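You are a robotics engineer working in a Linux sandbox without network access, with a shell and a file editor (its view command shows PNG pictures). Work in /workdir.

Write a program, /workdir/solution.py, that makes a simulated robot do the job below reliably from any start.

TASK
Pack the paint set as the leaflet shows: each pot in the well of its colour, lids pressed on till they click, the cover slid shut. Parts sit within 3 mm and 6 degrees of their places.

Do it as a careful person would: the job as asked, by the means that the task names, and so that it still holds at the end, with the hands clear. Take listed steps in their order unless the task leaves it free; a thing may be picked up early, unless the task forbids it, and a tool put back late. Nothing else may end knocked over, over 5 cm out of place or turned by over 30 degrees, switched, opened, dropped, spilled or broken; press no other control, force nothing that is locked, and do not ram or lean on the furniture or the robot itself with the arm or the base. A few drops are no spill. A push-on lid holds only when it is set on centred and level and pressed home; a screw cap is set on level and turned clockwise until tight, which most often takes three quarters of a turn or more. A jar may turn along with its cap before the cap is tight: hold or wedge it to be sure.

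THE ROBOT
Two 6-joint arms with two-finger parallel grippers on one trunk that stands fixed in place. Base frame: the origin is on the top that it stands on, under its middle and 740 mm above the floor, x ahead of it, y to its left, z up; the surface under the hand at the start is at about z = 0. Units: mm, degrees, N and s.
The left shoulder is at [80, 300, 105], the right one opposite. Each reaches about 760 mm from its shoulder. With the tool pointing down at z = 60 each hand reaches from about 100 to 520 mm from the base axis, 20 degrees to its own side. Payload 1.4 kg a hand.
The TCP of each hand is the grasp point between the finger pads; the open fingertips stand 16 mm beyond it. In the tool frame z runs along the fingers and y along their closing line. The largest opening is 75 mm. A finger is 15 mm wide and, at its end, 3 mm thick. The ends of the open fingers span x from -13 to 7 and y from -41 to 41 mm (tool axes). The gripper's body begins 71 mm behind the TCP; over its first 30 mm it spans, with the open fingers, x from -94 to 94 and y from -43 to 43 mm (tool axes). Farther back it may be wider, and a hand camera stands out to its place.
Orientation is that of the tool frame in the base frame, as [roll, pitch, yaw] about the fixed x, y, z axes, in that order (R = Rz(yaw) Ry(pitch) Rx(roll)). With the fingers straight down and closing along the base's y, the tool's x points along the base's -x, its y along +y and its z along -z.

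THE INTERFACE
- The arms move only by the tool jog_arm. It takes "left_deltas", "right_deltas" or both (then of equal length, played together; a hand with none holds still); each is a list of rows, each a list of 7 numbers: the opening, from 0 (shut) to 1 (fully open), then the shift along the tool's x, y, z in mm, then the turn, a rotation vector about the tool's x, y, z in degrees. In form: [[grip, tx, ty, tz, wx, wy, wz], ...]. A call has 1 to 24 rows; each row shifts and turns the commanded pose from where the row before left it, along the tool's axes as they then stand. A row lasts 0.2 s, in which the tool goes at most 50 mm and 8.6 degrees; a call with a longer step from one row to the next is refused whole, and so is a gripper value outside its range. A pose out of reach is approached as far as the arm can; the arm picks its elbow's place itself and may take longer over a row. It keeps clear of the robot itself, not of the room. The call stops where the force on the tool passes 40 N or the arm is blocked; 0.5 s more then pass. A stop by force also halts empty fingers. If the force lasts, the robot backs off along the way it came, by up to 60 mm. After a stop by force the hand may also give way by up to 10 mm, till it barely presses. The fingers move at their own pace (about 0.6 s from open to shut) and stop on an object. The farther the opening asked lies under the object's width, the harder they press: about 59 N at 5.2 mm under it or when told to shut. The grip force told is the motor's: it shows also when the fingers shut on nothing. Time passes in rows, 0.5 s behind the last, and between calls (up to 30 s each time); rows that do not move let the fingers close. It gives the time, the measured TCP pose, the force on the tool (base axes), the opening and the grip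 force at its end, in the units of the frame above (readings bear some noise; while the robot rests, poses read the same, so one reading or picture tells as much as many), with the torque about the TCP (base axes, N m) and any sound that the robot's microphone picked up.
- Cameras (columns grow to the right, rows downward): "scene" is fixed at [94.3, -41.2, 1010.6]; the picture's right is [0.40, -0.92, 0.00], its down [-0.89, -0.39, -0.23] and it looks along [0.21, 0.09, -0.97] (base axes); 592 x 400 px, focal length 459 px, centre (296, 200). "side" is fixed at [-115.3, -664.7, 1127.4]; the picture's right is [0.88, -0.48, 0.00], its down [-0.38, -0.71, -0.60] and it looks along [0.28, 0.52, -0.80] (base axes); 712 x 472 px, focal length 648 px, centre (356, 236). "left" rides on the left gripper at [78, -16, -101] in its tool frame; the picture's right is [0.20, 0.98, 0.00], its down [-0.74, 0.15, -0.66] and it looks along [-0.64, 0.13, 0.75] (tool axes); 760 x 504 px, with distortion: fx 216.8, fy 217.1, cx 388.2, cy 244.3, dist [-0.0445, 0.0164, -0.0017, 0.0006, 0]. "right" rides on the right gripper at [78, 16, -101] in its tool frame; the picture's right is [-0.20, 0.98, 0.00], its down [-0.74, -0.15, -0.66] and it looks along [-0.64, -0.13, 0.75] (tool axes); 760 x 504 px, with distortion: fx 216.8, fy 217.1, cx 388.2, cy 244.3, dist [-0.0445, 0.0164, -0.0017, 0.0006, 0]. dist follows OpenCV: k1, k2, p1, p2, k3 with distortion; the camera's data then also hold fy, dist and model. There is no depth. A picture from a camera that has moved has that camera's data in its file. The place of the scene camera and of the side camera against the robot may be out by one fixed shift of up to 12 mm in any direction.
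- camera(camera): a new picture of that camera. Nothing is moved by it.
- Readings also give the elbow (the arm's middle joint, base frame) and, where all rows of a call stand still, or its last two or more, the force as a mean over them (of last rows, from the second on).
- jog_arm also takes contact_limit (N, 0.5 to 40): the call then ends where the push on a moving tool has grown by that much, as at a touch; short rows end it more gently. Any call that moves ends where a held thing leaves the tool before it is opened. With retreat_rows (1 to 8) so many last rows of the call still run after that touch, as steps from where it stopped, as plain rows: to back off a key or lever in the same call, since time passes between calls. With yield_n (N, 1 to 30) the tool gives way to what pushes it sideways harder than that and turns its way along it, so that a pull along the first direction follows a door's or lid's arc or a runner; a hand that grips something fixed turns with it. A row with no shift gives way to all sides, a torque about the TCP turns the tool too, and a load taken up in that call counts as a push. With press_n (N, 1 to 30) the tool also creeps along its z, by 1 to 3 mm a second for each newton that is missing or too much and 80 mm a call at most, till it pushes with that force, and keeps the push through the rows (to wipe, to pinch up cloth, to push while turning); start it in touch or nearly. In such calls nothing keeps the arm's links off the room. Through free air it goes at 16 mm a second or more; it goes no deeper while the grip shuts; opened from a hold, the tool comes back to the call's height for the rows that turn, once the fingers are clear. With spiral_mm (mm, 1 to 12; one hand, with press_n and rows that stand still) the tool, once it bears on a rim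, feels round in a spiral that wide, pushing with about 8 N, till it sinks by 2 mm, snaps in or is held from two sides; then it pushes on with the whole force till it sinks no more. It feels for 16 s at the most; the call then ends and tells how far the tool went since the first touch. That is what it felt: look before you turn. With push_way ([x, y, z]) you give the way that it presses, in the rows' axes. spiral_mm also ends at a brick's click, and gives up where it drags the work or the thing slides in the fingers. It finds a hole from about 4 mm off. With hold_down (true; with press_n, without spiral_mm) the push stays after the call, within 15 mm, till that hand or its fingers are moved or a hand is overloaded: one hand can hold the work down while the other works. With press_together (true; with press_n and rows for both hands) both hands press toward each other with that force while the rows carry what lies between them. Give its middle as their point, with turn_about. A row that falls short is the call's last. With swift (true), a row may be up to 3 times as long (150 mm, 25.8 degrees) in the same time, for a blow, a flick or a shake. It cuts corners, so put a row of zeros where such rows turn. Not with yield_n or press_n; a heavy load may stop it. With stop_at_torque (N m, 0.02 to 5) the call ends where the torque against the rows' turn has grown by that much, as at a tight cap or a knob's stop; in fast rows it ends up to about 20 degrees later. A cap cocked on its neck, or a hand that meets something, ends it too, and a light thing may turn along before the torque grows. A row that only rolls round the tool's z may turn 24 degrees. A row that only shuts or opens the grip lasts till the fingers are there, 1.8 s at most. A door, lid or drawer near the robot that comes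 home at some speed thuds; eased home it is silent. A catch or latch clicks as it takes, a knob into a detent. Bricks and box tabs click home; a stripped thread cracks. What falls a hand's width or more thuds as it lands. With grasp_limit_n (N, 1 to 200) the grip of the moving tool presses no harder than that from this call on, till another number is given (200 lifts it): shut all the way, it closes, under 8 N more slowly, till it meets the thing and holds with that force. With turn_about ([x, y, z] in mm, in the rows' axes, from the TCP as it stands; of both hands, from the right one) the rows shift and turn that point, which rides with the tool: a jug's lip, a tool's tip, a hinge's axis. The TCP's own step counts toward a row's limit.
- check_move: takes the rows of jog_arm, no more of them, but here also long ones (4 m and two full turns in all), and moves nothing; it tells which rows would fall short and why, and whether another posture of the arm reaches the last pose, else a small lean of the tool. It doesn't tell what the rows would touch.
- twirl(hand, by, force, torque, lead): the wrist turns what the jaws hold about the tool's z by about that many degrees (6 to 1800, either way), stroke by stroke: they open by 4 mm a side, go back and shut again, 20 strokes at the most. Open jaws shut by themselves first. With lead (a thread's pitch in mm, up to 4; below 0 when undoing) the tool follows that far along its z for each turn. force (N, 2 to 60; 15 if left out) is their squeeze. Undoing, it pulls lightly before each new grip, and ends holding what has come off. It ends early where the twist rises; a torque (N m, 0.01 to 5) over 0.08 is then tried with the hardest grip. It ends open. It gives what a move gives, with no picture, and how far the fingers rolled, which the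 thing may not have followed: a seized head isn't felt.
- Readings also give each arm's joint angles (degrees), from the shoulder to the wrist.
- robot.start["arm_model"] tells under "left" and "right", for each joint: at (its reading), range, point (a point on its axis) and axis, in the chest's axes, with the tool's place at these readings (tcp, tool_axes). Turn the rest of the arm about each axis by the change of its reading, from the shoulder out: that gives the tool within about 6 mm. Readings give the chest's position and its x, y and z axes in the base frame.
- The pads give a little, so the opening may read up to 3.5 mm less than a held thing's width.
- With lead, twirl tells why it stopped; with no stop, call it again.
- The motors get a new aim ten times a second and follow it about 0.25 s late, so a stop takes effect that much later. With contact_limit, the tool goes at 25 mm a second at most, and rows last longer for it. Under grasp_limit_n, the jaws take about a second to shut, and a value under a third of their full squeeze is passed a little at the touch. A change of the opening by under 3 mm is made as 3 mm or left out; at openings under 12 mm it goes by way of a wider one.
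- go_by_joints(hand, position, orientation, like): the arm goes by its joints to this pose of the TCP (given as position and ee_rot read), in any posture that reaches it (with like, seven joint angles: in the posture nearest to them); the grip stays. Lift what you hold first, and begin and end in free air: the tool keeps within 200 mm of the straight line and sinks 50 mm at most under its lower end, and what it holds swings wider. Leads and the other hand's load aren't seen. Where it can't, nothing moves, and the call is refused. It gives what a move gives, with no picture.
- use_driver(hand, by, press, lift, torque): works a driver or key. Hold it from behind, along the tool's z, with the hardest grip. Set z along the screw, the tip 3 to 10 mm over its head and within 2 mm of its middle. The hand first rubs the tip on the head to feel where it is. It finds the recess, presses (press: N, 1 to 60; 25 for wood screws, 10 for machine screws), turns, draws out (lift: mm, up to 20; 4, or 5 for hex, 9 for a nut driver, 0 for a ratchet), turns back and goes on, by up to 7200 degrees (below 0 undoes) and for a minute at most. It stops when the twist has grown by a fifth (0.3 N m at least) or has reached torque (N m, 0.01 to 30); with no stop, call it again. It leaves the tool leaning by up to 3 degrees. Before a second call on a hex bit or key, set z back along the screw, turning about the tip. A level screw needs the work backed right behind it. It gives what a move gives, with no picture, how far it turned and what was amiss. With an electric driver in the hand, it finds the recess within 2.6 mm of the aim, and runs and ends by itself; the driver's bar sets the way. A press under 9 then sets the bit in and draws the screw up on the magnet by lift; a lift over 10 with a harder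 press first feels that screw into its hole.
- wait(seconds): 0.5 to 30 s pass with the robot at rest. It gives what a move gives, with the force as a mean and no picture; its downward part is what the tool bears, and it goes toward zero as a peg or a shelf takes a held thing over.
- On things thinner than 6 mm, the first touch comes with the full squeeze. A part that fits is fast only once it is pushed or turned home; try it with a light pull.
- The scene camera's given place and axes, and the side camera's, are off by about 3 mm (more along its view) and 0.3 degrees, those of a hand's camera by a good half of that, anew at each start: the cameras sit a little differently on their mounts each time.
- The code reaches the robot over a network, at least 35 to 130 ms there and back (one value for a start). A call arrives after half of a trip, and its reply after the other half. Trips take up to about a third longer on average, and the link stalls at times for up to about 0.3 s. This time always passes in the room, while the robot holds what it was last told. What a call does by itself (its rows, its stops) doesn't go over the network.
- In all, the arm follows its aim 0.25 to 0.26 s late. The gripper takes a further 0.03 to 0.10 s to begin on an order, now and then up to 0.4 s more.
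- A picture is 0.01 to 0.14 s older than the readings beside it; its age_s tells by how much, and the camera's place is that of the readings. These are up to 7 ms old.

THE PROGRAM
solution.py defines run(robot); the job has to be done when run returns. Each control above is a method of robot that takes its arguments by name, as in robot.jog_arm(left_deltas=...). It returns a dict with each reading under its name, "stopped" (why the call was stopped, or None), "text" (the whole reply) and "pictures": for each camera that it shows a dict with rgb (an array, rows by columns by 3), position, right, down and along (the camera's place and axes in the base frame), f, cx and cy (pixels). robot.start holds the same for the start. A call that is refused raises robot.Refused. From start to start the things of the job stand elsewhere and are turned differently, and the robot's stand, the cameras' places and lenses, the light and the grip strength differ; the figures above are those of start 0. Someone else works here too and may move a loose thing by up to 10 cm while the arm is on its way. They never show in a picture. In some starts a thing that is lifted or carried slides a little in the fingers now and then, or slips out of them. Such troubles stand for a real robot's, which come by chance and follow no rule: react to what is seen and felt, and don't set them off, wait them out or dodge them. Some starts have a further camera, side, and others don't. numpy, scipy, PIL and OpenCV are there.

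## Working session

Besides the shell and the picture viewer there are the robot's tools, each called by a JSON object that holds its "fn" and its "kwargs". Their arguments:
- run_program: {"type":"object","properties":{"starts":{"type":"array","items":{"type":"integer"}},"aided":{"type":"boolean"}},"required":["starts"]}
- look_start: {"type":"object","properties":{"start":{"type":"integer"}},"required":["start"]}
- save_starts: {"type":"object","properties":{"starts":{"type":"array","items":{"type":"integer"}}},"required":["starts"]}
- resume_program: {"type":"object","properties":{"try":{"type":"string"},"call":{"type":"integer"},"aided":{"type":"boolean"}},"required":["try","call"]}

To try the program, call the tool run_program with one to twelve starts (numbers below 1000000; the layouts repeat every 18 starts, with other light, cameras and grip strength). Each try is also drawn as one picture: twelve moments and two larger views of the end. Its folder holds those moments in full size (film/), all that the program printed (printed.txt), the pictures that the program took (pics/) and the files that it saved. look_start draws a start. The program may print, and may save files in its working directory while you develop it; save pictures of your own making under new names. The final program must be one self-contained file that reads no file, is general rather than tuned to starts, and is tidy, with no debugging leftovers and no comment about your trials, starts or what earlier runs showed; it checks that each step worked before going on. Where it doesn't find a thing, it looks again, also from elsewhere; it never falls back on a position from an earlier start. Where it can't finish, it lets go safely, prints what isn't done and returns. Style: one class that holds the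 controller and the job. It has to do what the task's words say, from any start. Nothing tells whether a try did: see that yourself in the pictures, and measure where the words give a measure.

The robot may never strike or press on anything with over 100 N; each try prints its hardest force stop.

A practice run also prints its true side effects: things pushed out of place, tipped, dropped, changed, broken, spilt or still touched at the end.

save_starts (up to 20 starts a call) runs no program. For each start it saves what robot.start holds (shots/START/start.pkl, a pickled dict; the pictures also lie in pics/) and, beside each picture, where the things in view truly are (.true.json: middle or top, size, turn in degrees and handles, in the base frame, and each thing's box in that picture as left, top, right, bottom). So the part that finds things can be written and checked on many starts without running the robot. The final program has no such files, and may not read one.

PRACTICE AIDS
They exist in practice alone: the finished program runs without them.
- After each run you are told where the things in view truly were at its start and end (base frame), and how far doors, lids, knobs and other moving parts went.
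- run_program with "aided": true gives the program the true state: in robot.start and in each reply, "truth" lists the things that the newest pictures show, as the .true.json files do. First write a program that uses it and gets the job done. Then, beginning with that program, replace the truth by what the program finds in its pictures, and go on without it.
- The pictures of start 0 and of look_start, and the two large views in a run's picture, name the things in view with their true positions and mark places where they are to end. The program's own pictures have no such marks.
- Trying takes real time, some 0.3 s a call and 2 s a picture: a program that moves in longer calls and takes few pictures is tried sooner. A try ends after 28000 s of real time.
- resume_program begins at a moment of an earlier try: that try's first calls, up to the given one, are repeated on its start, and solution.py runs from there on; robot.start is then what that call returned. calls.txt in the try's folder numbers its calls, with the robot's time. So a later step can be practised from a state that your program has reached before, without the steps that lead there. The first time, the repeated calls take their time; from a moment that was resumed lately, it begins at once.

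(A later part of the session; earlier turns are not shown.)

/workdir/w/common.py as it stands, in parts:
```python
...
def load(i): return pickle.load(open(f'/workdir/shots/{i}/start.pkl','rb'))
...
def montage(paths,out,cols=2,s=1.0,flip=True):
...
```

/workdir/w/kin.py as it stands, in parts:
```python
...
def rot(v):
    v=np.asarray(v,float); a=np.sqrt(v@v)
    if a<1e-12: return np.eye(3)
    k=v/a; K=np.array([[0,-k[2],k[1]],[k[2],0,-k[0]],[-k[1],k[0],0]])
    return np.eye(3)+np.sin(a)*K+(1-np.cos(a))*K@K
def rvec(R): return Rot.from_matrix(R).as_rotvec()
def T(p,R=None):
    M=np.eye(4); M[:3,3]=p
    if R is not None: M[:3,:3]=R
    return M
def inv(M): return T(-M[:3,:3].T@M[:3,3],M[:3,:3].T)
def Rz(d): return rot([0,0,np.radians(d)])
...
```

{"fn": "run_program", "kwargs": {"starts": [8,11,16,7], "aided": true}}

```text
start 8: the program ran to its end; ended at 152 s after 101 calls; force stops 0; side effects: none; picture: runs/004_start8/film.png
truly, at the start (base frame, mm): paint case middle [286.0, -56.0, 26.0], turned -101.0 degrees; long divider middle [300.0, 212.0, 14.0], turned 0.0 degrees; short divider middle [300.0, 177.0, 14.0], turned 0.0 degrees; short divider middle [300.0, 142.0, 14.0], turned 0.0 degrees; short divider middle [300.0, 107.0, 14.0], turned 0.0 degrees; paint pot middle [102.0, -99.0, 16.0], turned -176.0 degrees; paint pot middle [412.0, -121.0, 16.0], turned 178.0 degrees; paint pot middle [417.0, 4.0, 16.0], turned -148.0 degrees; paint pot middle [195.0, -209.0, 16.0], turned 85.0 degrees; chunky brush middle [468.0, -132.0, 6.0], turned 95.0 degrees; sliding cover middle [428.0, -420.0, 10.0], turned -74.0 degrees; pot lid middle [374.0, -207.0, 6.0], turned 65.0 degrees; pot lid middle [114.0, -205.0, 6.0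], turned 104.0 degrees; pot lid middle [291.0, -296.0, 6.0], turned 172.0 degrees; pot lid middle [365.0, -267.0, 6.0], turned -111.0 degrees; roof plate middle [325.0, 405.0, 15.0], turned -90.0 degrees
truly, at the end (base frame, mm): paint case middle [312.0, -40.0, 26.0], turned -103.0 degrees; long divider middle [300.0, 212.0, 14.0], turned 0.0 degrees; short divider middle [300.0, 177.0, 14.0], turned 0.0 degrees; short divider middle [300.0, 142.0, 14.0], turned 0.0 degrees; short divider middle [300.0, 107.0, 14.0], turned 0.0 degrees; paint pot middle [102.0, -99.0, 16.0], turned -176.0 degrees; paint pot middle [412.0, -121.0, 16.0], turned 178.0 degrees; paint pot middle [417.0, 4.0, 16.0], turned -148.0 degrees; paint pot middle [195.0, -209.0, 16.0], turned 85.0 degrees; chunky brush middle [468.0, -132.0, 6.0], turned 95.0 degrees; sliding cover middle [428.0, -420.0, 10.0], turned -74.0 degrees; pot lid middle [374.0, -207.0, 6.0], turned 65.0 degrees; pot lid middle [114.0, -205.0, 6.0], turned 104.0 degrees; pot lid middle [291.0, -296.0, 6.0], turned 172.0 degrees; pot lid middle [365.0, -267.0, 6.0], turned -111.0 degrees; umbrella knob middle [205.0, 380.0, 18.0], turned -90.0 degrees

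start 11: the program ran to its end; ended at 145 s after 100 calls; force stops 0; side effects: none; picture: runs/004_start11/film.png
truly, at the start (base frame, mm): paint case middle [308.0, -130.0, 26.0], turned -92.0 degrees; long divider middle [300.0, 112.0, 14.0], turned 0.0 degrees; short divider middle [300.0, 77.0, 14.0], turned 0.0 degrees; short divider middle [300.0, 42.0, 14.0], turned 0.0 degrees; short divider middle [300.0, 7.0, 14.0], turned 0.0 degrees; paint pot middle [199.0, -341.0, 16.0], turned -161.0 degrees; paint pot middle [429.0, -27.0, 16.0], turned 36.0 degrees; paint pot middle [418.0, -216.0, 16.0], turned 72.0 degrees; paint pot middle [310.0, -464.0, 16.0], turned 125.0 degrees; chunky brush middle [314.0, -285.0, 6.0], turned 29.0 degrees; sliding cover middle [152.0, -463.0, 10.0], turned -3.0 degrees; pot lid middle [442.0, -140.0, 6.0], turned 16.0 degrees; pot lid middle [130.0, -189.0, 6.0], turned 134.0 degrees; pot lid middle [123.0, -2.0, 6.0], turned -55.0 degrees; pot lid middle [428.0, -440.0, 6.0], turned 42.0 degrees; roof plate middle [325.0, 305.0, 15.0], turned -90.0 degrees
truly, at the end (base frame, mm): paint case middle [307.0, -125.0, 26.0], turned -90.0 degrees; long divider middle [300.0, 112.0, 14.0], turned 0.0 degrees; short divider middle [300.0, 77.0, 14.0], turned 0.0 degrees; short divider middle [300.0, 42.0, 14.0], turned 0.0 degrees; short divider middle [300.0, 7.0, 14.0], turned 0.0 degrees; paint pot middle [199.0, -341.0, 16.0], turned -161.0 degrees; paint pot middle [429.0, -27.0, 16.0], turned 36.0 degrees; paint pot middle [418.0, -216.0, 16.0], turned 72.0 degrees; paint pot middle [310.0, -464.0, 16.0], turned 125.0 degrees; chunky brush middle [314.0, -285.0, 6.0], turned 29.0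 degrees; sliding cover middle [152.0, -463.0, 10.0], turned -3.0 degrees; pot lid middle [442.0, -140.0, 6.0], turned 16.0 degrees; pot lid middle [130.0, -189.0, 6.0], turned 134.0 degrees; pot lid middle [123.0, -2.0, 6.0], turned -55.0 degrees; pot lid middle [428.0, -440.0, 6.0], turned 42.0 degrees; umbrella knob middle [205.0, 280.0, 18.0], turned -90.0 degrees
!! None ['left hand out of reach, approached as far as the arm can: row 2 (row 2: the arm would meet the other arm; short by 5.0 mm and 2.0 degrees)']
!! None ['left hand out of reach, approached as far as the arm can: row 18 (row 18: the arm would meet the other arm; short by 9.0 mm and 8.0 degrees)']
!! None ["left hand out of reach, approached as far as the arm can: row 14 (row 14: the arm would meet the robot's body; short by 21.0 mm and 8.0 degrees)"]

start 16: the program ran to its end; ended at 150 s after 102 calls; force stops 0; side effects: none; picture: runs/004_start16/film.png
truly, at the start (base frame, mm): paint case middle [299.0, -30.0, 26.0], turned -88.0 degrees; long divider middle [300.0, 212.0, 14.0], turned 0.0 degrees; short divider middle [300.0, 177.0, 14.0], turned 0.0 degrees; short divider middle [300.0, 142.0, 14.0], turned 0.0 degrees; short divider middle [300.0, 107.0, 14.0], turned 0.0 degrees; paint pot middle [110.0, 86.0, 16.0], turned 178.0 degrees; paint pot middle [492.0, -379.0, 16.0], turned -12.0 degrees; paint pot middle [480.0, -66.0, 16.0], turned -7.0 degrees; paint pot middle [184.0, -347.0, 16.0], turned 26.0 degrees; chunky brush middle [449.0, 95.0, 6.0], turned -61.0 degrees; sliding cover middle [310.0, -410.0, 10.0], turned -93.0 degrees; pot lid middle [239.0, -240.0, 6.0], turned -92.0 degrees; pot lid middle [295.0, -200.0, 6.0], turned 139.0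 degrees; pot lid middle [427.0, -195.0, 6.0], turned 44.0 degrees; pot lid middle [363.0, -266.0, 6.0], turned -12.0 degrees; roof plate middle [325.0, 405.0, 15.0], turned -90.0 degrees
truly, at the end (base frame, mm): paint case middle [299.0, -30.0, 26.0], turned -88.0 degrees; long divider middle [300.0, 212.0, 14.0], turned 0.0 degrees; short divider middle [300.0, 177.0, 14.0], turned 0.0 degrees; short divider middle [300.0, 142.0, 14.0], turned 0.0 degrees; short divider middle [300.0, 107.0, 14.0], turned 0.0 degrees; paint pot middle [110.0, 86.0, 16.0], turned 178.0 degrees; paint pot middle [492.0, -379.0, 16.0], turned -12.0 degrees; paint pot middle [480.0, -66.0, 16.0], turned -7.0 degrees; paint pot middle [184.0, -347.0, 16.0], turned 26.0 degrees; chunky brush middle [449.0, 95.0, 6.0], turned -61.0 degrees; sliding cover middle [310.0, -410.0, 10.0], turned -93.0 degrees; pot lid middle [239.0, -240.0, 6.0], turned -92.0 degrees; pot lid middle [295.0, -200.0, 6.0], turned 139.0 degrees; pot lid middle [427.0, -195.0, 6.0], turned 44.0 degrees; pot lid middle [363.0, -266.0, 6.0], turned -12.0 degrees; umbrella knob middle [205.0, 380.0, 18.0], turned -90.0 degrees

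start 7: the program ran to its end; ended at 66 s after 50 calls; force stops 0; side effects: none; picture: runs/004_start7/film.png
truly, at the start (base frame, mm): paint case middle [296.0, -389.0, 26.0], turned -88.0 degrees; long divider middle [300.0, -88.0, 14.0], turned 0.0 degrees; short divider middle [300.0, -123.0, 14.0], turned 0.0 degrees; short divider middle [300.0, -158.0, 14.0], turned 0.0 degrees; short divider middle [300.0, -193.0, 14.0], turned 0.0 degrees; paint pot middle [415.0, -632.0, 16.0], turned 151.0 degrees; paint pot middle [470.0, -435.0, 16.0], turned 89.0 degrees; paint pot middle [193.0, -473.0, 16.0], turned 17.0 degrees; paint pot middle [296.0, -558.0, 16.0], turned 103.0 degrees; chunky brush middle [411.0, -374.0, 6.0], turned 92.0 degrees; sliding cover middle [231.0, -741.0, 10.0], turned 9.0 degrees; pot lid middle [476.0, -271.0, 6.0], turned 14.0 degrees; pot lid middle [78.0, -573.0, 6.0], turned -56.0 degrees; pot lid middle [479.0, -369.0, 6.0], turned 88.0 degrees; pot lid middle [433.0, -522.0, 6.0], turned 130.0 degrees; night light base middle [300.0, 285.0, 9.0], turned -90.0 degrees
truly, at the end (base frame, mm): paint case middle [296.0, -389.0, 26.0], turned -88.0 degrees; long divider middle [300.0, -88.0, 14.0], turned 0.0 degrees; short divider middle [300.0, -123.0, 14.0], turned 0.0 degrees; short divider middle [300.0, -158.0, 14.0], turned 0.0 degrees; short divider middle [300.0, -193.0, 14.0], turned 0.0 degrees; paint pot middle [415.0, -632.0, 16.0], turned 151.0 degrees; paint pot middle [470.0, -435.0, 16.0], turned 89.0 degrees; paint pot middle [193.0, -473.0, 16.0], turned 17.0 degrees; paint pot middle [296.0, -558.0, 16.0], turned 103.0 degrees; chunky brush middle [411.0, -374.0, 6.0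], turned 92.0 degrees; sliding cover middle [231.0, -741.0, 10.0], turned 9.0 degrees; pot lid middle [476.0, -271.0, 6.0], turned 14.0 degrees; pot lid middle [78.0, -573.0, 6.0], turned -56.0 degrees; pot lid middle [479.0, -369.0, 6.0], turned 88.0 degrees; pot lid middle [433.0, -522.0, 6.0], turned 130.0 degrees; night light base middle [300.0, 285.0, 9.0], turned -90.0 degrees
```

```bash
cd /workdir/w; cat > fit.py <<'E'
from common import *
from kin import *
from scipy.optimize import least_squares
from scipy.ndimage import map_coordinates
def campose(p):
    R=np.stack([p['right'],p['down'],p['along']],1); u,_,v=np.linalg.svd(R); return T(p['position'],u@v)
def pj(p,Xc):
    x=Xc[...,0]/Xc[...,2];y=Xc[...,1]/Xc[...,2]
    if 'dist' in p:
        k1,k2,p1,p2,k3=p['dist']; r2=x*x+y*y; g=1+k1*r2+k2*r2*r2+k3*r2**3
        x,y=x*g+2*p1*x*y+p2*(r2+2*x*x), y*g+p1*(r2+2*y*y)+2*p2*x*y
    return np.stack([p['f']*x+p['cx']+OFF,p.get('fy',p['f'])*y+p['cy']+OFF],-1)
OFF=0.0
def ap(M,X): return X@M[:3,:3].T+M[:3,3]
P0=dict(H=53.,hx=95.,hy=65.,ix=88.,iy=58.,lipx=70.,ze=45.,zr=50.,ry=62.,lx=84.,ly=54.,zl=24.,zf=8.,zw=5.,wp=42.,wy=27.,wr=16.,dr=15.,sp=42.,sw=2.5,sy=-12.,px=88.,py=58.,zg=50.)
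def model(P):
    g=type('g',(),P); E=[]
    def L(tag,a,b,n): 
        t=(np.arange(n)+.5)/n; a=np.array(a,float);b=np.array(b,float)
        E.append((tag,a+t[:,None]*(b-a),np.tile((b-a)/np.linalg.norm(b-a),(n,1))))
    def C(tag,c,r,n):
        t=np.arange(n)*2*np.pi/n; E.append((tag,np.array(c)+r*np.c_[np.cos(t),np.sin(t),0*t],np.c_[-np.sin(t),np.cos(t),0*t]))
    L('rimo',(-g.hx,-g.hy,g.H),(-g.hx,g.hy,g.H),30); L('rimi',(-g.px,-g.py,g.H),(-g.px,g.py,g.H),26)
    L('endo',(g.hx,-60,g.ze),(g.hx,60,g.ze),30); L('endi',(g.ix,-56,g.ze),(g.ix,56,g.ze),26)
    for s in(-1,1):
        L('rimo',(-g.hx,s*g.hy,g.H),(g.lipx,s*g.hy,g.H),40); L('rimi',(-g.px,s*g.py,g.H),(g.lipx,s*g.py,g.H),36)
        L('lip',(g.lipx,s*g.py,g.H),(g.lipx,s*g.hy,g.H),3)
        L('rail',(g.lipx+2,s*g.hy,g.zr),(g.hx,s*g.hy,g.zr),6); L('raili',(g.lipx+2,s*g.ry,g.zr),(g.hx,s*g.ry,g.zr),6)
        L('shelf',(g.lipx,s*g.iy,g.ze),(g.ix,s*g.iy,g.ze),5)
        L('foot',(-g.hx,s*g.hy,0),(g.hx,s*g.hy,0),20); L('foot',(s*g.hx,-g.hy,0),(s*g.hx,g.hy,0),14)
        for t in(-1,1): L('post',(s*g.hx,t*g.hy,2),(s*g.hx,t*g.hy,44),6)
        for k in range(4):
            L('ledge',((k-2)*g.sp+4,s*g.ly,g.zl),((k-1)*g.sp-4,s*g.ly,g.zl),6)
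            L('floor',((k-2)*g.sp+4,s*g.ly,g.zf),((k-1)*g.sp-4,s*g.ly,g.zf),6)
        for a,b in((-50,g.sy-4),(g.sy+4,50)):
            L('ledge',(s*g.lx,a,g.zl),(s*g.lx,b,g.zl),8); L('floor',(s*g.lx,a,g.zf),(s*g.lx,b,g.zf),8)
        for t in(-1,1):
            for k in(-1,0,1): L('slot',(k*g.sp+t*g.sw,s*g.ly,g.zf+2),(k*g.sp+t*g.sw,s*g.ly,g.zl-3),4)
            L('slot',(s*g.lx,g.sy+t*g.sw,g.zf+2),(s*g.lx,g.sy+t*g.sw,g.zl-3),4)
    for k in range(4):
        C('well',((k-1.5)*g.wp,g.wy,g.zf),g.wr,24); C('disc',((k-1.5)*g.wp,g.wy,g.zw),g.dr,24)
    B=[((-g.hx,-g.hy,0),(-g.ix,g.hy,g.H)),((g.ix,-g.hy,0),(g.hx,g.hy,g.ze))]
    for s in(-1,1):
        B+=[((-g.hx,s*g.iy,0),(g.lipx,s*g.hy,g.H)),((g.lipx,s*g.iy,0),(g.hx,s*g.hy,g.ze)),((g.lipx,s*g.ry,0),(g.hx,s*g.hy,g.zr)),((-g.ix,s*g.ly,0),(g.ix,s*g.iy,g.zl)),((s*g.lx,-g.iy,0),(s*g.ix,g.iy,g.zl))]
    B=np.array(B,float); B=np.stack([B.min(1),B.max(1)],1)
    return np.concatenate([[t]*len(x) for t,x,_ in E]),np.vstack([x for _,x,_ in E]),np.vstack([d for _,_,d in E]),B
def visible(X,eye,B,eps=.25):
    d=eye-X; d=np.where(np.abs(d)<1e-9,1e-9,d)
    t0=(B[None,:,0]+eps-X[:,None])/d[:,None]; t1=(B[None,:,1]-eps-X[:,None])/d[:,None]
    lo=np.minimum(t0,t1).max(2); hi=np.maximum(t0,t1).min(2)
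    return ~((hi>np.maximum(lo,0))&(lo<1)).any(1)
def prep(p):
    im=p['rgb'].astype(np.float32); p['log']=cv2.GaussianBlur(im,(0,0),.7)
    g=cv2.GaussianBlur(im,(0,0),1.5)
    dark=((g.max(2)<95)&(g[...,0]-g[...,2]<.12*g.max(2)+3)&(g.max(2)-g.min(2)<25)).astype(np.uint8)
    dark=cv2.morphologyEx(dark,cv2.MORPH_OPEN,np.ones((3,3)))
    n,lab=cv2.connectedComponents(dark); dark=(lab==lab[480,370])&(lab>0)
    dark[:190]=0
    p['mask']=cv2.dilate(dark.astype(np.uint8),np.ones((7,7)))
def search(p,M,X,D,B,R,vis=None):
    Xc=ap(M,X); u=pj(p,Xc); u2=pj(p,ap(M,X+.5*D)); t=u2-u; ln=np.linalg.norm(t,axis=1); t/=ln[:,None]+1e-9; n=np.c_[-t[:,1],t[:,0]]
    h,w=p['rgb'].shape[:2]
    ok=(Xc[:,2]>10)&(np.abs(Xc[:,:2]).max(1)<2.2*Xc[:,2])&(u[:,0]>4)&(u[:,0]<w-5)&(u[:,1]>4)&(u[:,1]<h-5)&visible(X,inv(M)[:3,3],B)&(ln>.15)
    if vis is not None: ok&=vis
    ui=np.clip(np.nan_to_num(u).round().astype(int),0,[w-1,h-1]); ok&=p['mask'][ui[:,1],ui[:,0]]==0
    s=np.arange(-R-1,R+1.01,.5); prof=0
    for a in(-1.5,0,1.5):
        q=(u[:,None]+s[None,:,None]*n[:,None]+a*t[:,None]).astype(np.float32)
        prof=prof+cv2.remap(p['log'],q[...,0],q[...,1],cv2.INTER_CUBIC,borderMode=cv2.BORDER_REPLICATE)/3
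    g=np.linalg.norm(prof[:,2:]-prof[:,:-2],axis=2); s=s[1:-1]
    peak=(g[:,1:-1]>=g[:,2:])&(g[:,1:-1]>g[:,:-2])
    sc=np.where(peak,np.minimum(g[:,1:-1],25)*np.exp(-.5*(s[1:-1]/(.7*R))**2),0); k=sc.argmax(1)+1; i=np.arange(len(X))
    a,b,c=g[i,k-1],g[i,k],g[i,k+1]; off=s[k]+.25*(a-c)/(a-2*b+c-1e-9)
    ok&=(sc.max(1)>0)&(b>4)
    return ok,u+off[:,None]*n,n,b
def upd(M,x): return M@T(x[:3],rot(x[3:]/100))
def refine(p,M,X,D,B,Rs,vis=None):
    for R in Rs:
        ok,q,n,b=search(p,M,X,D,B,R,vis)
        f=lambda x:np.r_[((pj(p,ap(upd(M,x),X[ok]))-q[ok])*n[ok]).sum(1),x*.02]
        r=least_squares(f,np.zeros(6),loss='cauchy',f_scale=max(.4,R/5)); M=upd(M,r.x)
    return M,ok.sum(),np.median(np.abs(r.fun[:-6]))
def wells(p):
    hsv=cv2.cvtColor(cv2.GaussianBlur(p['rgb'],(0,0),1),cv2.COLOR_RGB2HSV).astype(int); h,s,v=hsv[...,0],hsv[...,1],hsv[...,2]
    out=[]
    for m in(((h<6)|(h>172))&(s>140),(h>20)&(h<32)&(s>170),(h>45)&(h<80)&(s>100),(h>100)&(h<120)&(s>110)):
        n,lab,st,c=cv2.connectedComponentsWithStats((m&(v>35)).astype(np.uint8)); out.append(c[1:][st[1:,4]>80])
    return out
def draw(p,M,X,B,s=2,box=None):
    im=cv2.resize(p['rgb'],None,fx=s,fy=s,interpolation=cv2.INTER_CUBIC); Xc=ap(M,X); u=pj(p,Xc)[visible(X,inv(M)[:3,3],B)&(Xc[:,2]>10)]
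    for a in u: 
        if np.abs(a).max()<2000: cv2.circle(im,tuple((((a+.5)*s-.5)*16).round().astype(int)),16,(255,0,255),-1,cv2.LINE_AA,4)
    return im
def objpose(t,z0=True): return T([*t['centre'][:2],0],Rz(t['yaw']))
E
cat > f1.py <<'E'
from fit import *
import sys
out=[]
tag,X,D,B=model(P0)
for st in (16,7,11,8):
    L=pickle.load(open(f'/workdir/runs/004_start{st}/log.pkl','rb'))
    for e in L['log']:
        if e['kind']!='pic': continue
        c=[t for t in e['truth'] if t['name']=='paint case']
        if not c: continue
        p=e['pic']; prep(p); Wc=objpose(c[0]); M=inv(campose(p))@Wc
        W=np.array([[(k-1.5)*42,27,5] for k in range(4)]); u=pj(p,ap(M,W)); ws=wells(p); idx=[];q=[]
        for k in range(4):
            if len(ws[k]):
                d=np.linalg.norm(ws[k]-u[k],axis=1)
                if d.min()<45: idx.append(k); q.append(ws[k][d.argmin()])
        M0=M
        if idx:
            r=least_squares(lambda x:np.r_[(pj(p,ap(upd(M,x),W[idx]))-np.array(q)).ravel(),x*.5],np.zeros(6),loss='cauchy',f_scale=3); M=upd(M,r.x)
        vis=np.isin(tag,['rimo','rimi','endo','endi','foot','post','disc'])
        M,n,med=refine(p,M,X,D,B,[14,10,7,5,4,3],vis)
        dM=inv(M0)@M
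        print(st,e['cam'],c[0]['centre'][:2],len(idx),n,round(med,2),dM[:3,3].round(1),np.degrees(rvec(dM[:3,:3])).round(1))
        out.append(dict(st=st,cam=e['cam'],M=M,Wc=Wc,r=e['r'],cmd=e['cmd'],p={k:v for k,v in p.items() if k not in('log','mask')},n=n,med=med))
pickle.dump(out,open('views.pkl','wb'))
E
python3 f1.py > f1.txt; awk 'NR%5==0' f1.txt; python3 -c "
from fit import *
V=pickle.load(open('views.pkl','rb')); tag,X,D,B=model(P0)
montage([draw(v['p'],v['M'],X,B,2)[0:640,300:1300] for v in V[2:12:3]],'m.png',2,s=.76)
"
```

```text
16 left [299.0, -30.0] 4 282 0.28 [-6.9 -5.8  2.9] [-1.5  0.2 -0.1]
16 left [299.0, -30.0] 4 286 0.25 [-5.  -7.5 -0.8] [-1.3  0.7 -0.1]
16 left [299.0, -30.0] 4 294 0.23 [-3.8 -8.3  2.8] [-1.8 -0.4 -0.3]
16 left [299.0, -30.0] 3 194 0.47 [-6.7 -5.1  0.8] [-0.3  0.4 -0.2]
16 right [299.0, -30.0] 3 208 0.78 [-18.9  -2.4   4.8] [-1.1  2.7 -1.8]
16 right [299.0, -30.0] 4 253 0.31 [-19.5  -9.9  12.4] [ 1.7  3.6 -1.6]
16 right [299.0, -30.0] 2 233 0.44 [-33.   -7.6  -0. ] [-0.9  1.3 -0.6]
16 right [299.0, -30.0] 4 239 0.32 [-23.1  -8.8   7.8] [ 2.2  5.4 -2.7]
16 right [299.0, -30.0] 2 246 0.33 [-22.9  -5.1   5.3] [ 2.6  5.1 -2.6]
7 right [296.0, -389.0] 4 280 0.65 [5.2 7.5 7.8] [3.4 0.1 5.5]
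7 right [296.0, -389.0] 3 308 0.32 [ 22.  -20.4   3.1] [-0.5 -5.   3.8]
7 right [296.0, -389.0] 4 286 0.34 [ 3.8  7.9 14.9] [ 3.5 -3.2  4.1]
7 right [296.0, -389.0] 4 232 0.61 [9.6 8.  7.3] [ 4.  -2.3  5. ]
7 right [296.0, -389.0] 3 204 0.42 [6.5 8.  1.5] [ 3.6 -0.9  5.5]
11 left [308.0, -130.0] 4 259 0.44 [ 14.3 -14.4   9.1] [-1.2 -2.8  0.9]
11 left [308.0, -130.0] 3 188 0.84 [ 11.1 -18.1  13.8] [-0.2  3.4  2.8]
11 left [308.0, -130.0] 4 330 0.47 [  9.3 -19.8  -0.3] [-2.2 -3.4  1.7]
11 left [309.0, -128.0] 3 241 0.31 [ 12.  -23.7  -4. ] [-2.  -3.8  1.3]
11 left [307.0, -125.0] 3 219 0.55 [ 14.  -20.6  -2.1] [ 1.4 -4.4  1.2]
11 right [307.0, -125.0] 4 223 0.27 [ 8.4 -8.7  2.3] [-1.4 -1.6  1.2]
11 right [307.0, -125.0] 4 236 0.96 [ 5.9 -4.2  4.6] [2.5 0.3 1.1]
11 right [307.0, -125.0] 3 234 0.26 [ 4.3 -5.8  4.6] [-1.  -1.5  2. ]
11 right [307.0, -125.0] 3 210 0.43 [ 5.1 -2.7  4.9] [0.7 1.1 0.9]
11 right [307.0, -125.0] 4 277 0.1 [ 7.  -5.   4.7] [-0.9 -1.6  1.6]
8 left [312.0, -40.0] 2 101 0.65 [-11.8  -3.1  32.3] [-5.2 33.3 -3.6]
8 left [312.0, -40.0] 4 287 0.64 [-13.5  -6.8   2.4] [-1.8 -1.5 -1.7]
8 left [312.0, -40.0] 4 271 0.72 [-13.8  -7.    0.1] [1.  4.6 2.9]
8 left [312.0, -40.0] 3 185 0.36 [-17.1  -8.1  -4.8] [-1.3 -0.4  0.1]
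8 right [312.0, -40.0] 4 260 0.35 [ 1.  -7.2 -2.2] [-0.7 -1.   1.3]
8 right [312.0, -40.0] 4 343 0.5 [-1.2 -7.8  0.3] [-0.   1.3  1.2]
8 right [312.0, -40.0] 4 308 0.47 [ 0.3 -5.  -0.5] [ 0.  -1.8  0.9]
8 right [312.0, -40.0] 4 281 0.35 [ 2.9 -6.5 -1.9] [-0.8 -1.4  1.1]
8 right [312.0, -40.0] 4 240 0.38 [ 1.1 -6.3 -0.6] [-0.5 -1.3  1.5]/workdir/w/fit.py:65: RuntimeWarning: invalid value encountered in cast
  ui=np.clip(np.nan_to_num(u).round().astype(int),0,[w-1,h-1]); ok&=p['mask'][ui[:,1],ui[:,0]]==0
```

View /workdir/w/m.png

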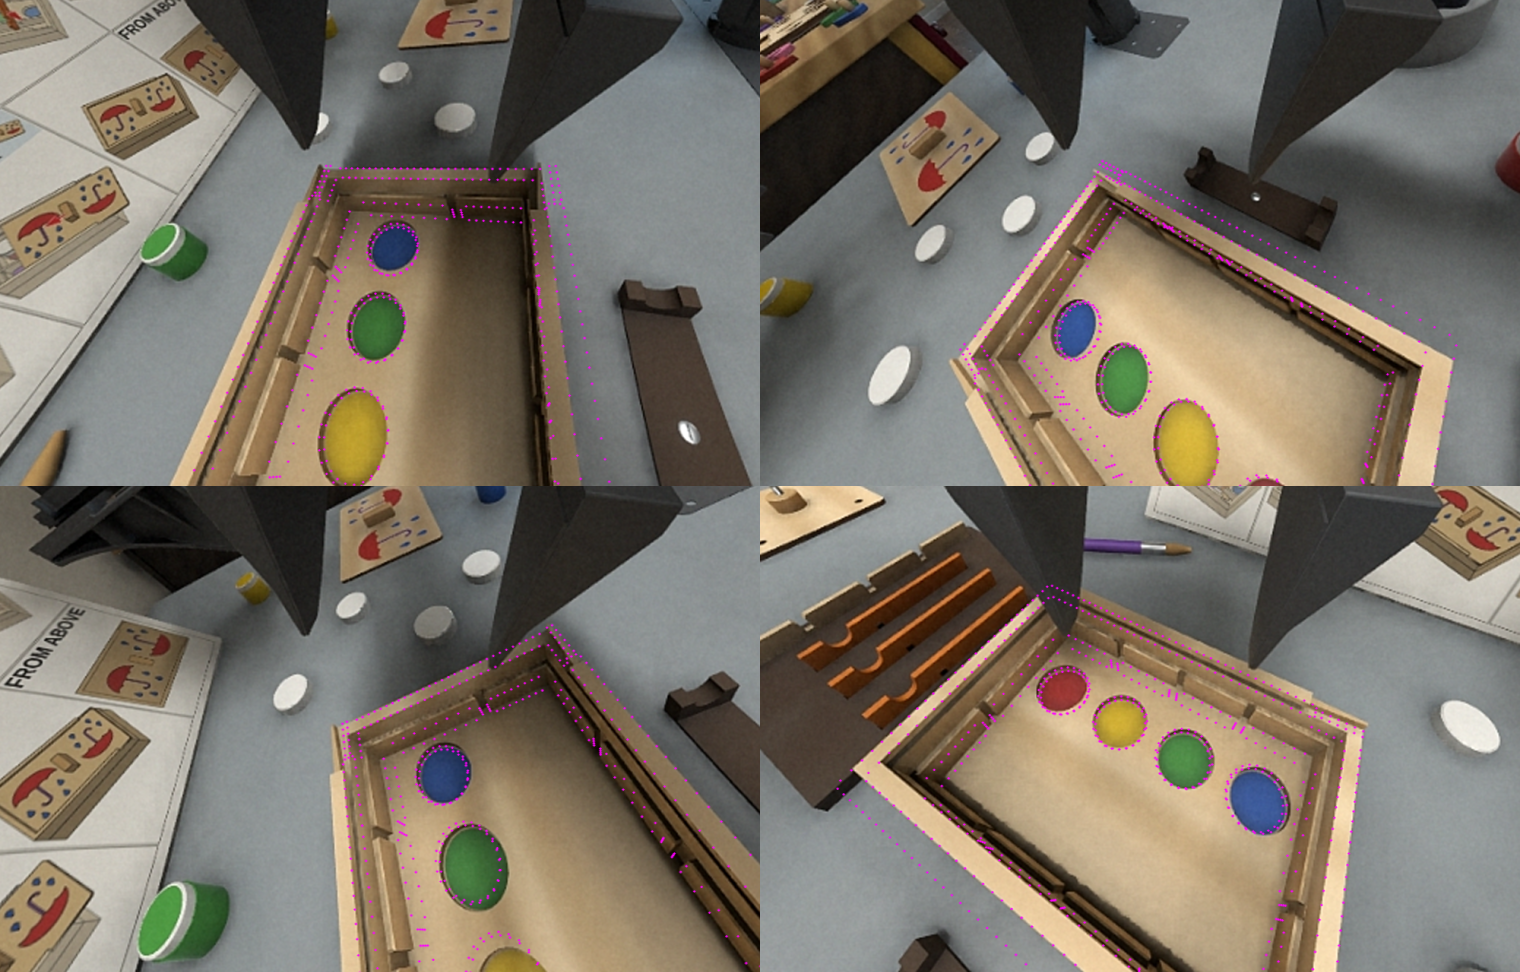

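```bash
cd /workdir/w; cat > f2.py <<'E'
from fit import *
import warnings; warnings.simplefilter('ignore')
p=pic('/workdir/runs/003_start0/pics/029_left')
def px(x,y): return [759-(310+(x+.5)/4-.5),503-(210+(y+.5)/4-.5)]
names=dict(px=88,lipx=70,zr=50,ry=62,ze=45,lt=5,zl=24,zf=8,wp=42,wy=20,sp=42,sy=-12)
def pts(g):
    iy=g['px']-30; lx=g['px']-g['lt']; ly=iy-g['lt']
    return [((-95,-65,53),(48,316)),((-95,65,53),(478,38)),((-g['px'],-iy,53),(102,320)),((-g['px'],iy,53),(472,65)),((g['lipx'],65,53),(1223,492)),((95,65,g['zr']),(1455,655)),((95,g['ry'],g['ze']),(1420,665)),
    ((g['px'],iy,g['ze']),(1342,650)),((lx,ly,g['zl']),(1228,667)),((lx,ly,g['zf']),(1142,687)),((-1.5*g['wp'],g['wy'],g['zf']),(425,305)),((-.5*g['wp'],g['wy'],g['zf']),(567,416)),((.5*g['wp'],g['wy'],g['zf']),(737,557)),((1.5*g['wp'],g['wy'],g['zf']),(950,737)),
    ((0,ly,g['zf']),(738,378)),((0,ly,g['zl']),(762,343)),((g['sp'],ly,g['zf']),(922,515)),((g['sp'],ly,g['zl']),(965,483)),((lx,g['sy'],g['zf']),(1005,1037)),((lx,g['sy'],g['zl']),(1088,1050)),((-lx,g['sy'],g['zf']),(268,315)),((-lx,g['sy'],g['zl']),(265,280)),
    ((95,-65,g['zr']),None)][:-1]
M=inv(campose(p))@T([318,82,0],Rz(-85))
def f(x):
    g=dict(zip(names,x[6:])); P=pts(g); X=np.array([a for a,b in P],float); u=np.array([px(*b) for a,b in P])
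    return np.r_[(pj(p,ap(upd(M,x[:6]),X))-u).ravel(),(x[6:]-np.array(list(names.values())))*.1]
r=least_squares(f,np.r_[np.zeros(6),list(names.values())]); print(r.x[:6].round(1),dict(zip(names,r.x[6:].round(1).tolist())),r.fun.round(1))
E
python3 f2.py
```

```text
[16.1 55.5  2.3  0.  -0.3 -6.4] {'px': 87.3, 'lipx': 66.0, 'zr': 49.7, 'ry': 63.5, 'ze': 45.4, 'lt': 3.4, 'zl': 31.5, 'zf': 15.1, 'wp': 42.0, 'wy': 17.1, 'sp': 42.4, 'sy': -16.7} [ 0.5 -0.1  0.4  0.4  0.4  0.1 -2.2  0.4  0.5 -0.8  0.1  0.6 -0.2 -0.1
  0.3  0.1  0.2  0.4 -2.   0.3 -0.1  1.6  0.6  0.3  0.7 -0.   0.5  0.1
  1.1 -0.7 -0.5 -0.2  0.9 -0.4 -0.3 -0.5 -0.2  0.3 -0.1 -0.1 -0.  -1.5
 -0.8 -0.5 -0.1 -0.4 -0.   0.2  0.  -0.2  0.8  0.7 -0.  -0.3  0.  -0.5]
```

```bash
cd /workdir/w; python3 - <<'E'
import pickle
L=pickle.load(open('/workdir/runs/003_start0/log.pkl','rb'))
print([[ (t['centre'][:2],t['yaw']) for t in r['truth'] if t['name']=='paint case'] for r in L][:9])
for st in (8,11):
    L=pickle.load(open(f'/workdir/runs/004_start{st}/log.pkl','rb'))
    last=None
    for e in L['log']:
        if e['kind']=='pic':
            c=[(t['centre'][:2],t['yaw']) for t in e['truth'] if t['name']=='paint case']
            if c!=last: print(st,e['r']['clock'],c,e['r'][e['cam']+'_position']); last=c
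E
sed -i 's/^P0=.*/P0=dict(H=53.,hx=95.,hy=65.,ix=87.5,iy=57.5,lipx=66.,ze=45.,zr=49.7,ry=62.5,lx=84.,ly=54.,zl=31.5,zf=15.,zw=12.,wp=42.,wy=17.,wr=16.,dr=15.,sp=42.,sw=2.5,sy=-17.,px=87.5,py=57.5)/' fit.py
sed -i 's/(k-1.5)\*42,27,5/(k-1.5)*42,17,13/' f1.py
python3 -W ignore f1.py > f1.txt
cat > f3.py <<'E'
from fit import *
import warnings; warnings.simplefilter('ignore')
V=pickle.load(open('views.pkl','rb')); V=[v for v in V if v['med']<.4 and v['n']>200]; print(len(V))
for v in V: prep(v['p'])
P=dict(P0); free=[k for k in P if k not in('H','hx')]
for R in (5,4,3,2.5,2,2):
    tag,X,D,B=model(P); dX=[]
    for k in free:
        Q=dict(P);Q[k]+=.01; dX.append((model(Q)[1]-X)/.01)
    H=np.eye(len(free))*1e-3;g=np.zeros(len(free)); res={}
    for v in V:
        p=v['p']; v['M'],n,med=refine(p,v['M'],X,D,B,[R]); M=v['M']
        ok,q,nn,b=search(p,M,X,D,B,R); Xo=X[ok]
        f=lambda M,Xo:((pj(p,ap(M,Xo))-q[ok])*nn[ok]).sum(1)
        r=f(M,Xo); Jp=np.stack([(f(upd(M,e*.01),Xo)-r)/.01 for e in np.eye(6)],1); Jm=np.stack([(f(M,Xo+d[ok]*.01)-r)/.01 for d in dX],1)
        w=1/(1+(r/max(.4,R/4))**2); A=Jp.T@(Jp*w[:,None]); C=Jp.T@(Jm*w[:,None]); S=np.linalg.solve(A,C)
        H+=Jm.T@(Jm*w[:,None])-C.T@S; g+=Jm.T@(w*r)-S.T@(Jp.T@(w*r))
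        for t in set(tag[ok]): res.setdefault(str(t),[]).extend(r[tag[ok]==t])
    d=-np.linalg.solve(H,g)
    for k,x in zip(free,d): P[k]+=x*1.5
    print(R,{k:round(float(x),2) for k,x in P.items()})
print({t:(len(r),round(float(np.median(np.abs(r))),2)) for t,r in res.items()})
for v in V: v['p'].pop('log'); v['p'].pop('mask')
pickle.dump((P,V),open('views2.pkl','wb'))
tag,X,D,B=model(P)
montage([draw(v['p'],v['M'],X,B,3)[0:900,500:1900] for v in V[2:12:8]],'m.png',1,s=1)
E
python3 f3.py
```

```text
[[([318.0, 82.0], -85.0)], [([318.0, 82.0], -85.0)], [([318.0, 82.0], -85.0)], [([318.0, 82.0], -85.0)], [([318.0, 82.0], -85.0)], [([318.0, 82.0], -85.0)], [([318.0, 82.0], -85.0)], [([376.0, 78.0], -87.0)], [([376.0, 78.0], -87.0)]]
8 4.4 [([286.0, -56.0], -101.0)] [331.8, -85.5, 108.5]
8 7.0 [([312.0, -40.0], -103.0)] [297.4, -29.4, 105.7]
11 6.2 [([308.0, -130.0], -92.0)] [235.8, -129.3, 124.4]
11 49.3 [([309.0, -129.0], -92.0)] [359.7, -113.1, 89.4]
11 51.3 [([309.0, -128.0], -92.0)] [341.3, -112.8, 93.3]
11 64.9 [([307.0, -125.0], -90.0)] [345.1, -56.5, 97.0]
79
5 {'H': 53.0, 'hx': 95.0, 'hy': 65.02, 'ix': 87.89, 'iy': 57.76, 'lipx': 66.15, 'ze': 44.69, 'zr': 49.17, 'ry': 62.47, 'lx': 84.36, 'ly': 54.37, 'zl': 30.87, 'zf': 11.74, 'zw': 10.02, 'wp': 42.73, 'wy': 19.16, 'wr': 15.49, 'dr': 14.92, 'sp': 42.87, 'sw': 2.21, 'sy': -16.37, 'px': 87.78, 'py': 57.68}
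4 {'H': 53.0, 'hx': 95.0, 'hy': 64.94, 'ix': 87.79, 'iy': 57.72, 'lipx': 65.99, 'ze': 44.14, 'zr': 48.93, 'ry': 62.31, 'lx': 84.69, 'ly': 54.75, 'zl': 29.64, 'zf': 10.6, 'zw': 9.02, 'wp': 42.87, 'wy': 19.75, 'wr': 15.64, 'dr': 15.12, 'sp': 42.94, 'sw': 2.28, 'sy': -16.05, 'px': 87.79, 'py': 57.7}
3 {'H': 53.0, 'hx': 95.0, 'hy': 64.94, 'ix': 87.83, 'iy': 57.76, 'lipx': 65.95, 'ze': 44.03, 'zr': 48.98, 'ry': 62.23, 'lx': 84.8, 'ly': 54.88, 'zl': 29.19, 'zf': 10.32, 'zw': 9.19, 'wp': 42.92, 'wy': 19.88, 'wr': 15.66, 'dr': 15.26, 'sp': 42.98, 'sw': 2.28, 'sy': -16.0, 'px': 87.79, 'py': 57.71}
2.5 {'H': 53.0, 'hx': 95.0, 'hy': 64.93, 'ix': 87.81, 'iy': 57.76, 'lipx': 65.93, 'ze': 44.01, 'zr': 49.06, 'ry': 62.18, 'lx': 84.85, 'ly': 54.89, 'zl': 29.05, 'zf': 10.19, 'zw': 10.1, 'wp': 42.95, 'wy': 19.94, 'wr': 15.67, 'dr': 15.57, 'sp': 42.99, 'sw': 2.28, 'sy': -15.98, 'px': 87.8, 'py': 57.71}
2 {'H': 53.0, 'hx': 95.0, 'hy': 64.94, 'ix': 87.81, 'iy': 57.77, 'lipx': 65.94, 'ze': 44.03, 'zr': 49.1, 'ry': 62.13, 'lx': 84.87, 'ly': 54.88, 'zl': 28.99, 'zf': 10.16, 'zw': 10.17, 'wp': 42.97, 'wy': 19.98, 'wr': 15.68, 'dr': 15.69, 'sp': 42.98, 'sw': 2.28, 'sy': -15.98, 'px': 87.81, 'py': 57.72}
2 {'H': 53.0, 'hx': 95.0, 'hy': 64.94, 'ix': 87.81, 'iy': 57.77, 'lipx': 65.94, 'ze': 44.03, 'zr': 49.1, 'ry': 62.1, 'lx': 84.86, 'ly': 54.88, 'zl': 28.99, 'zf': 10.17, 'zw': 10.15, 'wp': 42.97, 'wy': 19.98, 'wr': 15.68, 'dr': 15.68, 'sp': 42.98, 'sw': 2.28, 'sy': -15.98, 'px': 87.8, 'py': 57.73}
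{'lip': (309, 0.14), 'rail': (583, 0.14), 'rimo': (5796, 0.1), 'endo': (1757, 0.11), 'slot': (3351, 0.2), 'raili': (604, 0.56), 'well': (7127, 0.13), 'post': (168, 0.27), 'floor': (4468, 0.1), 'shelf': (588, 0.15), 'rimi': (5761, 0.12), 'disc': (7125, 0.13), 'endi': (1675, 0.09), 'ledge': (4693, 0.25), 'foot': (297, 0.31)}
```

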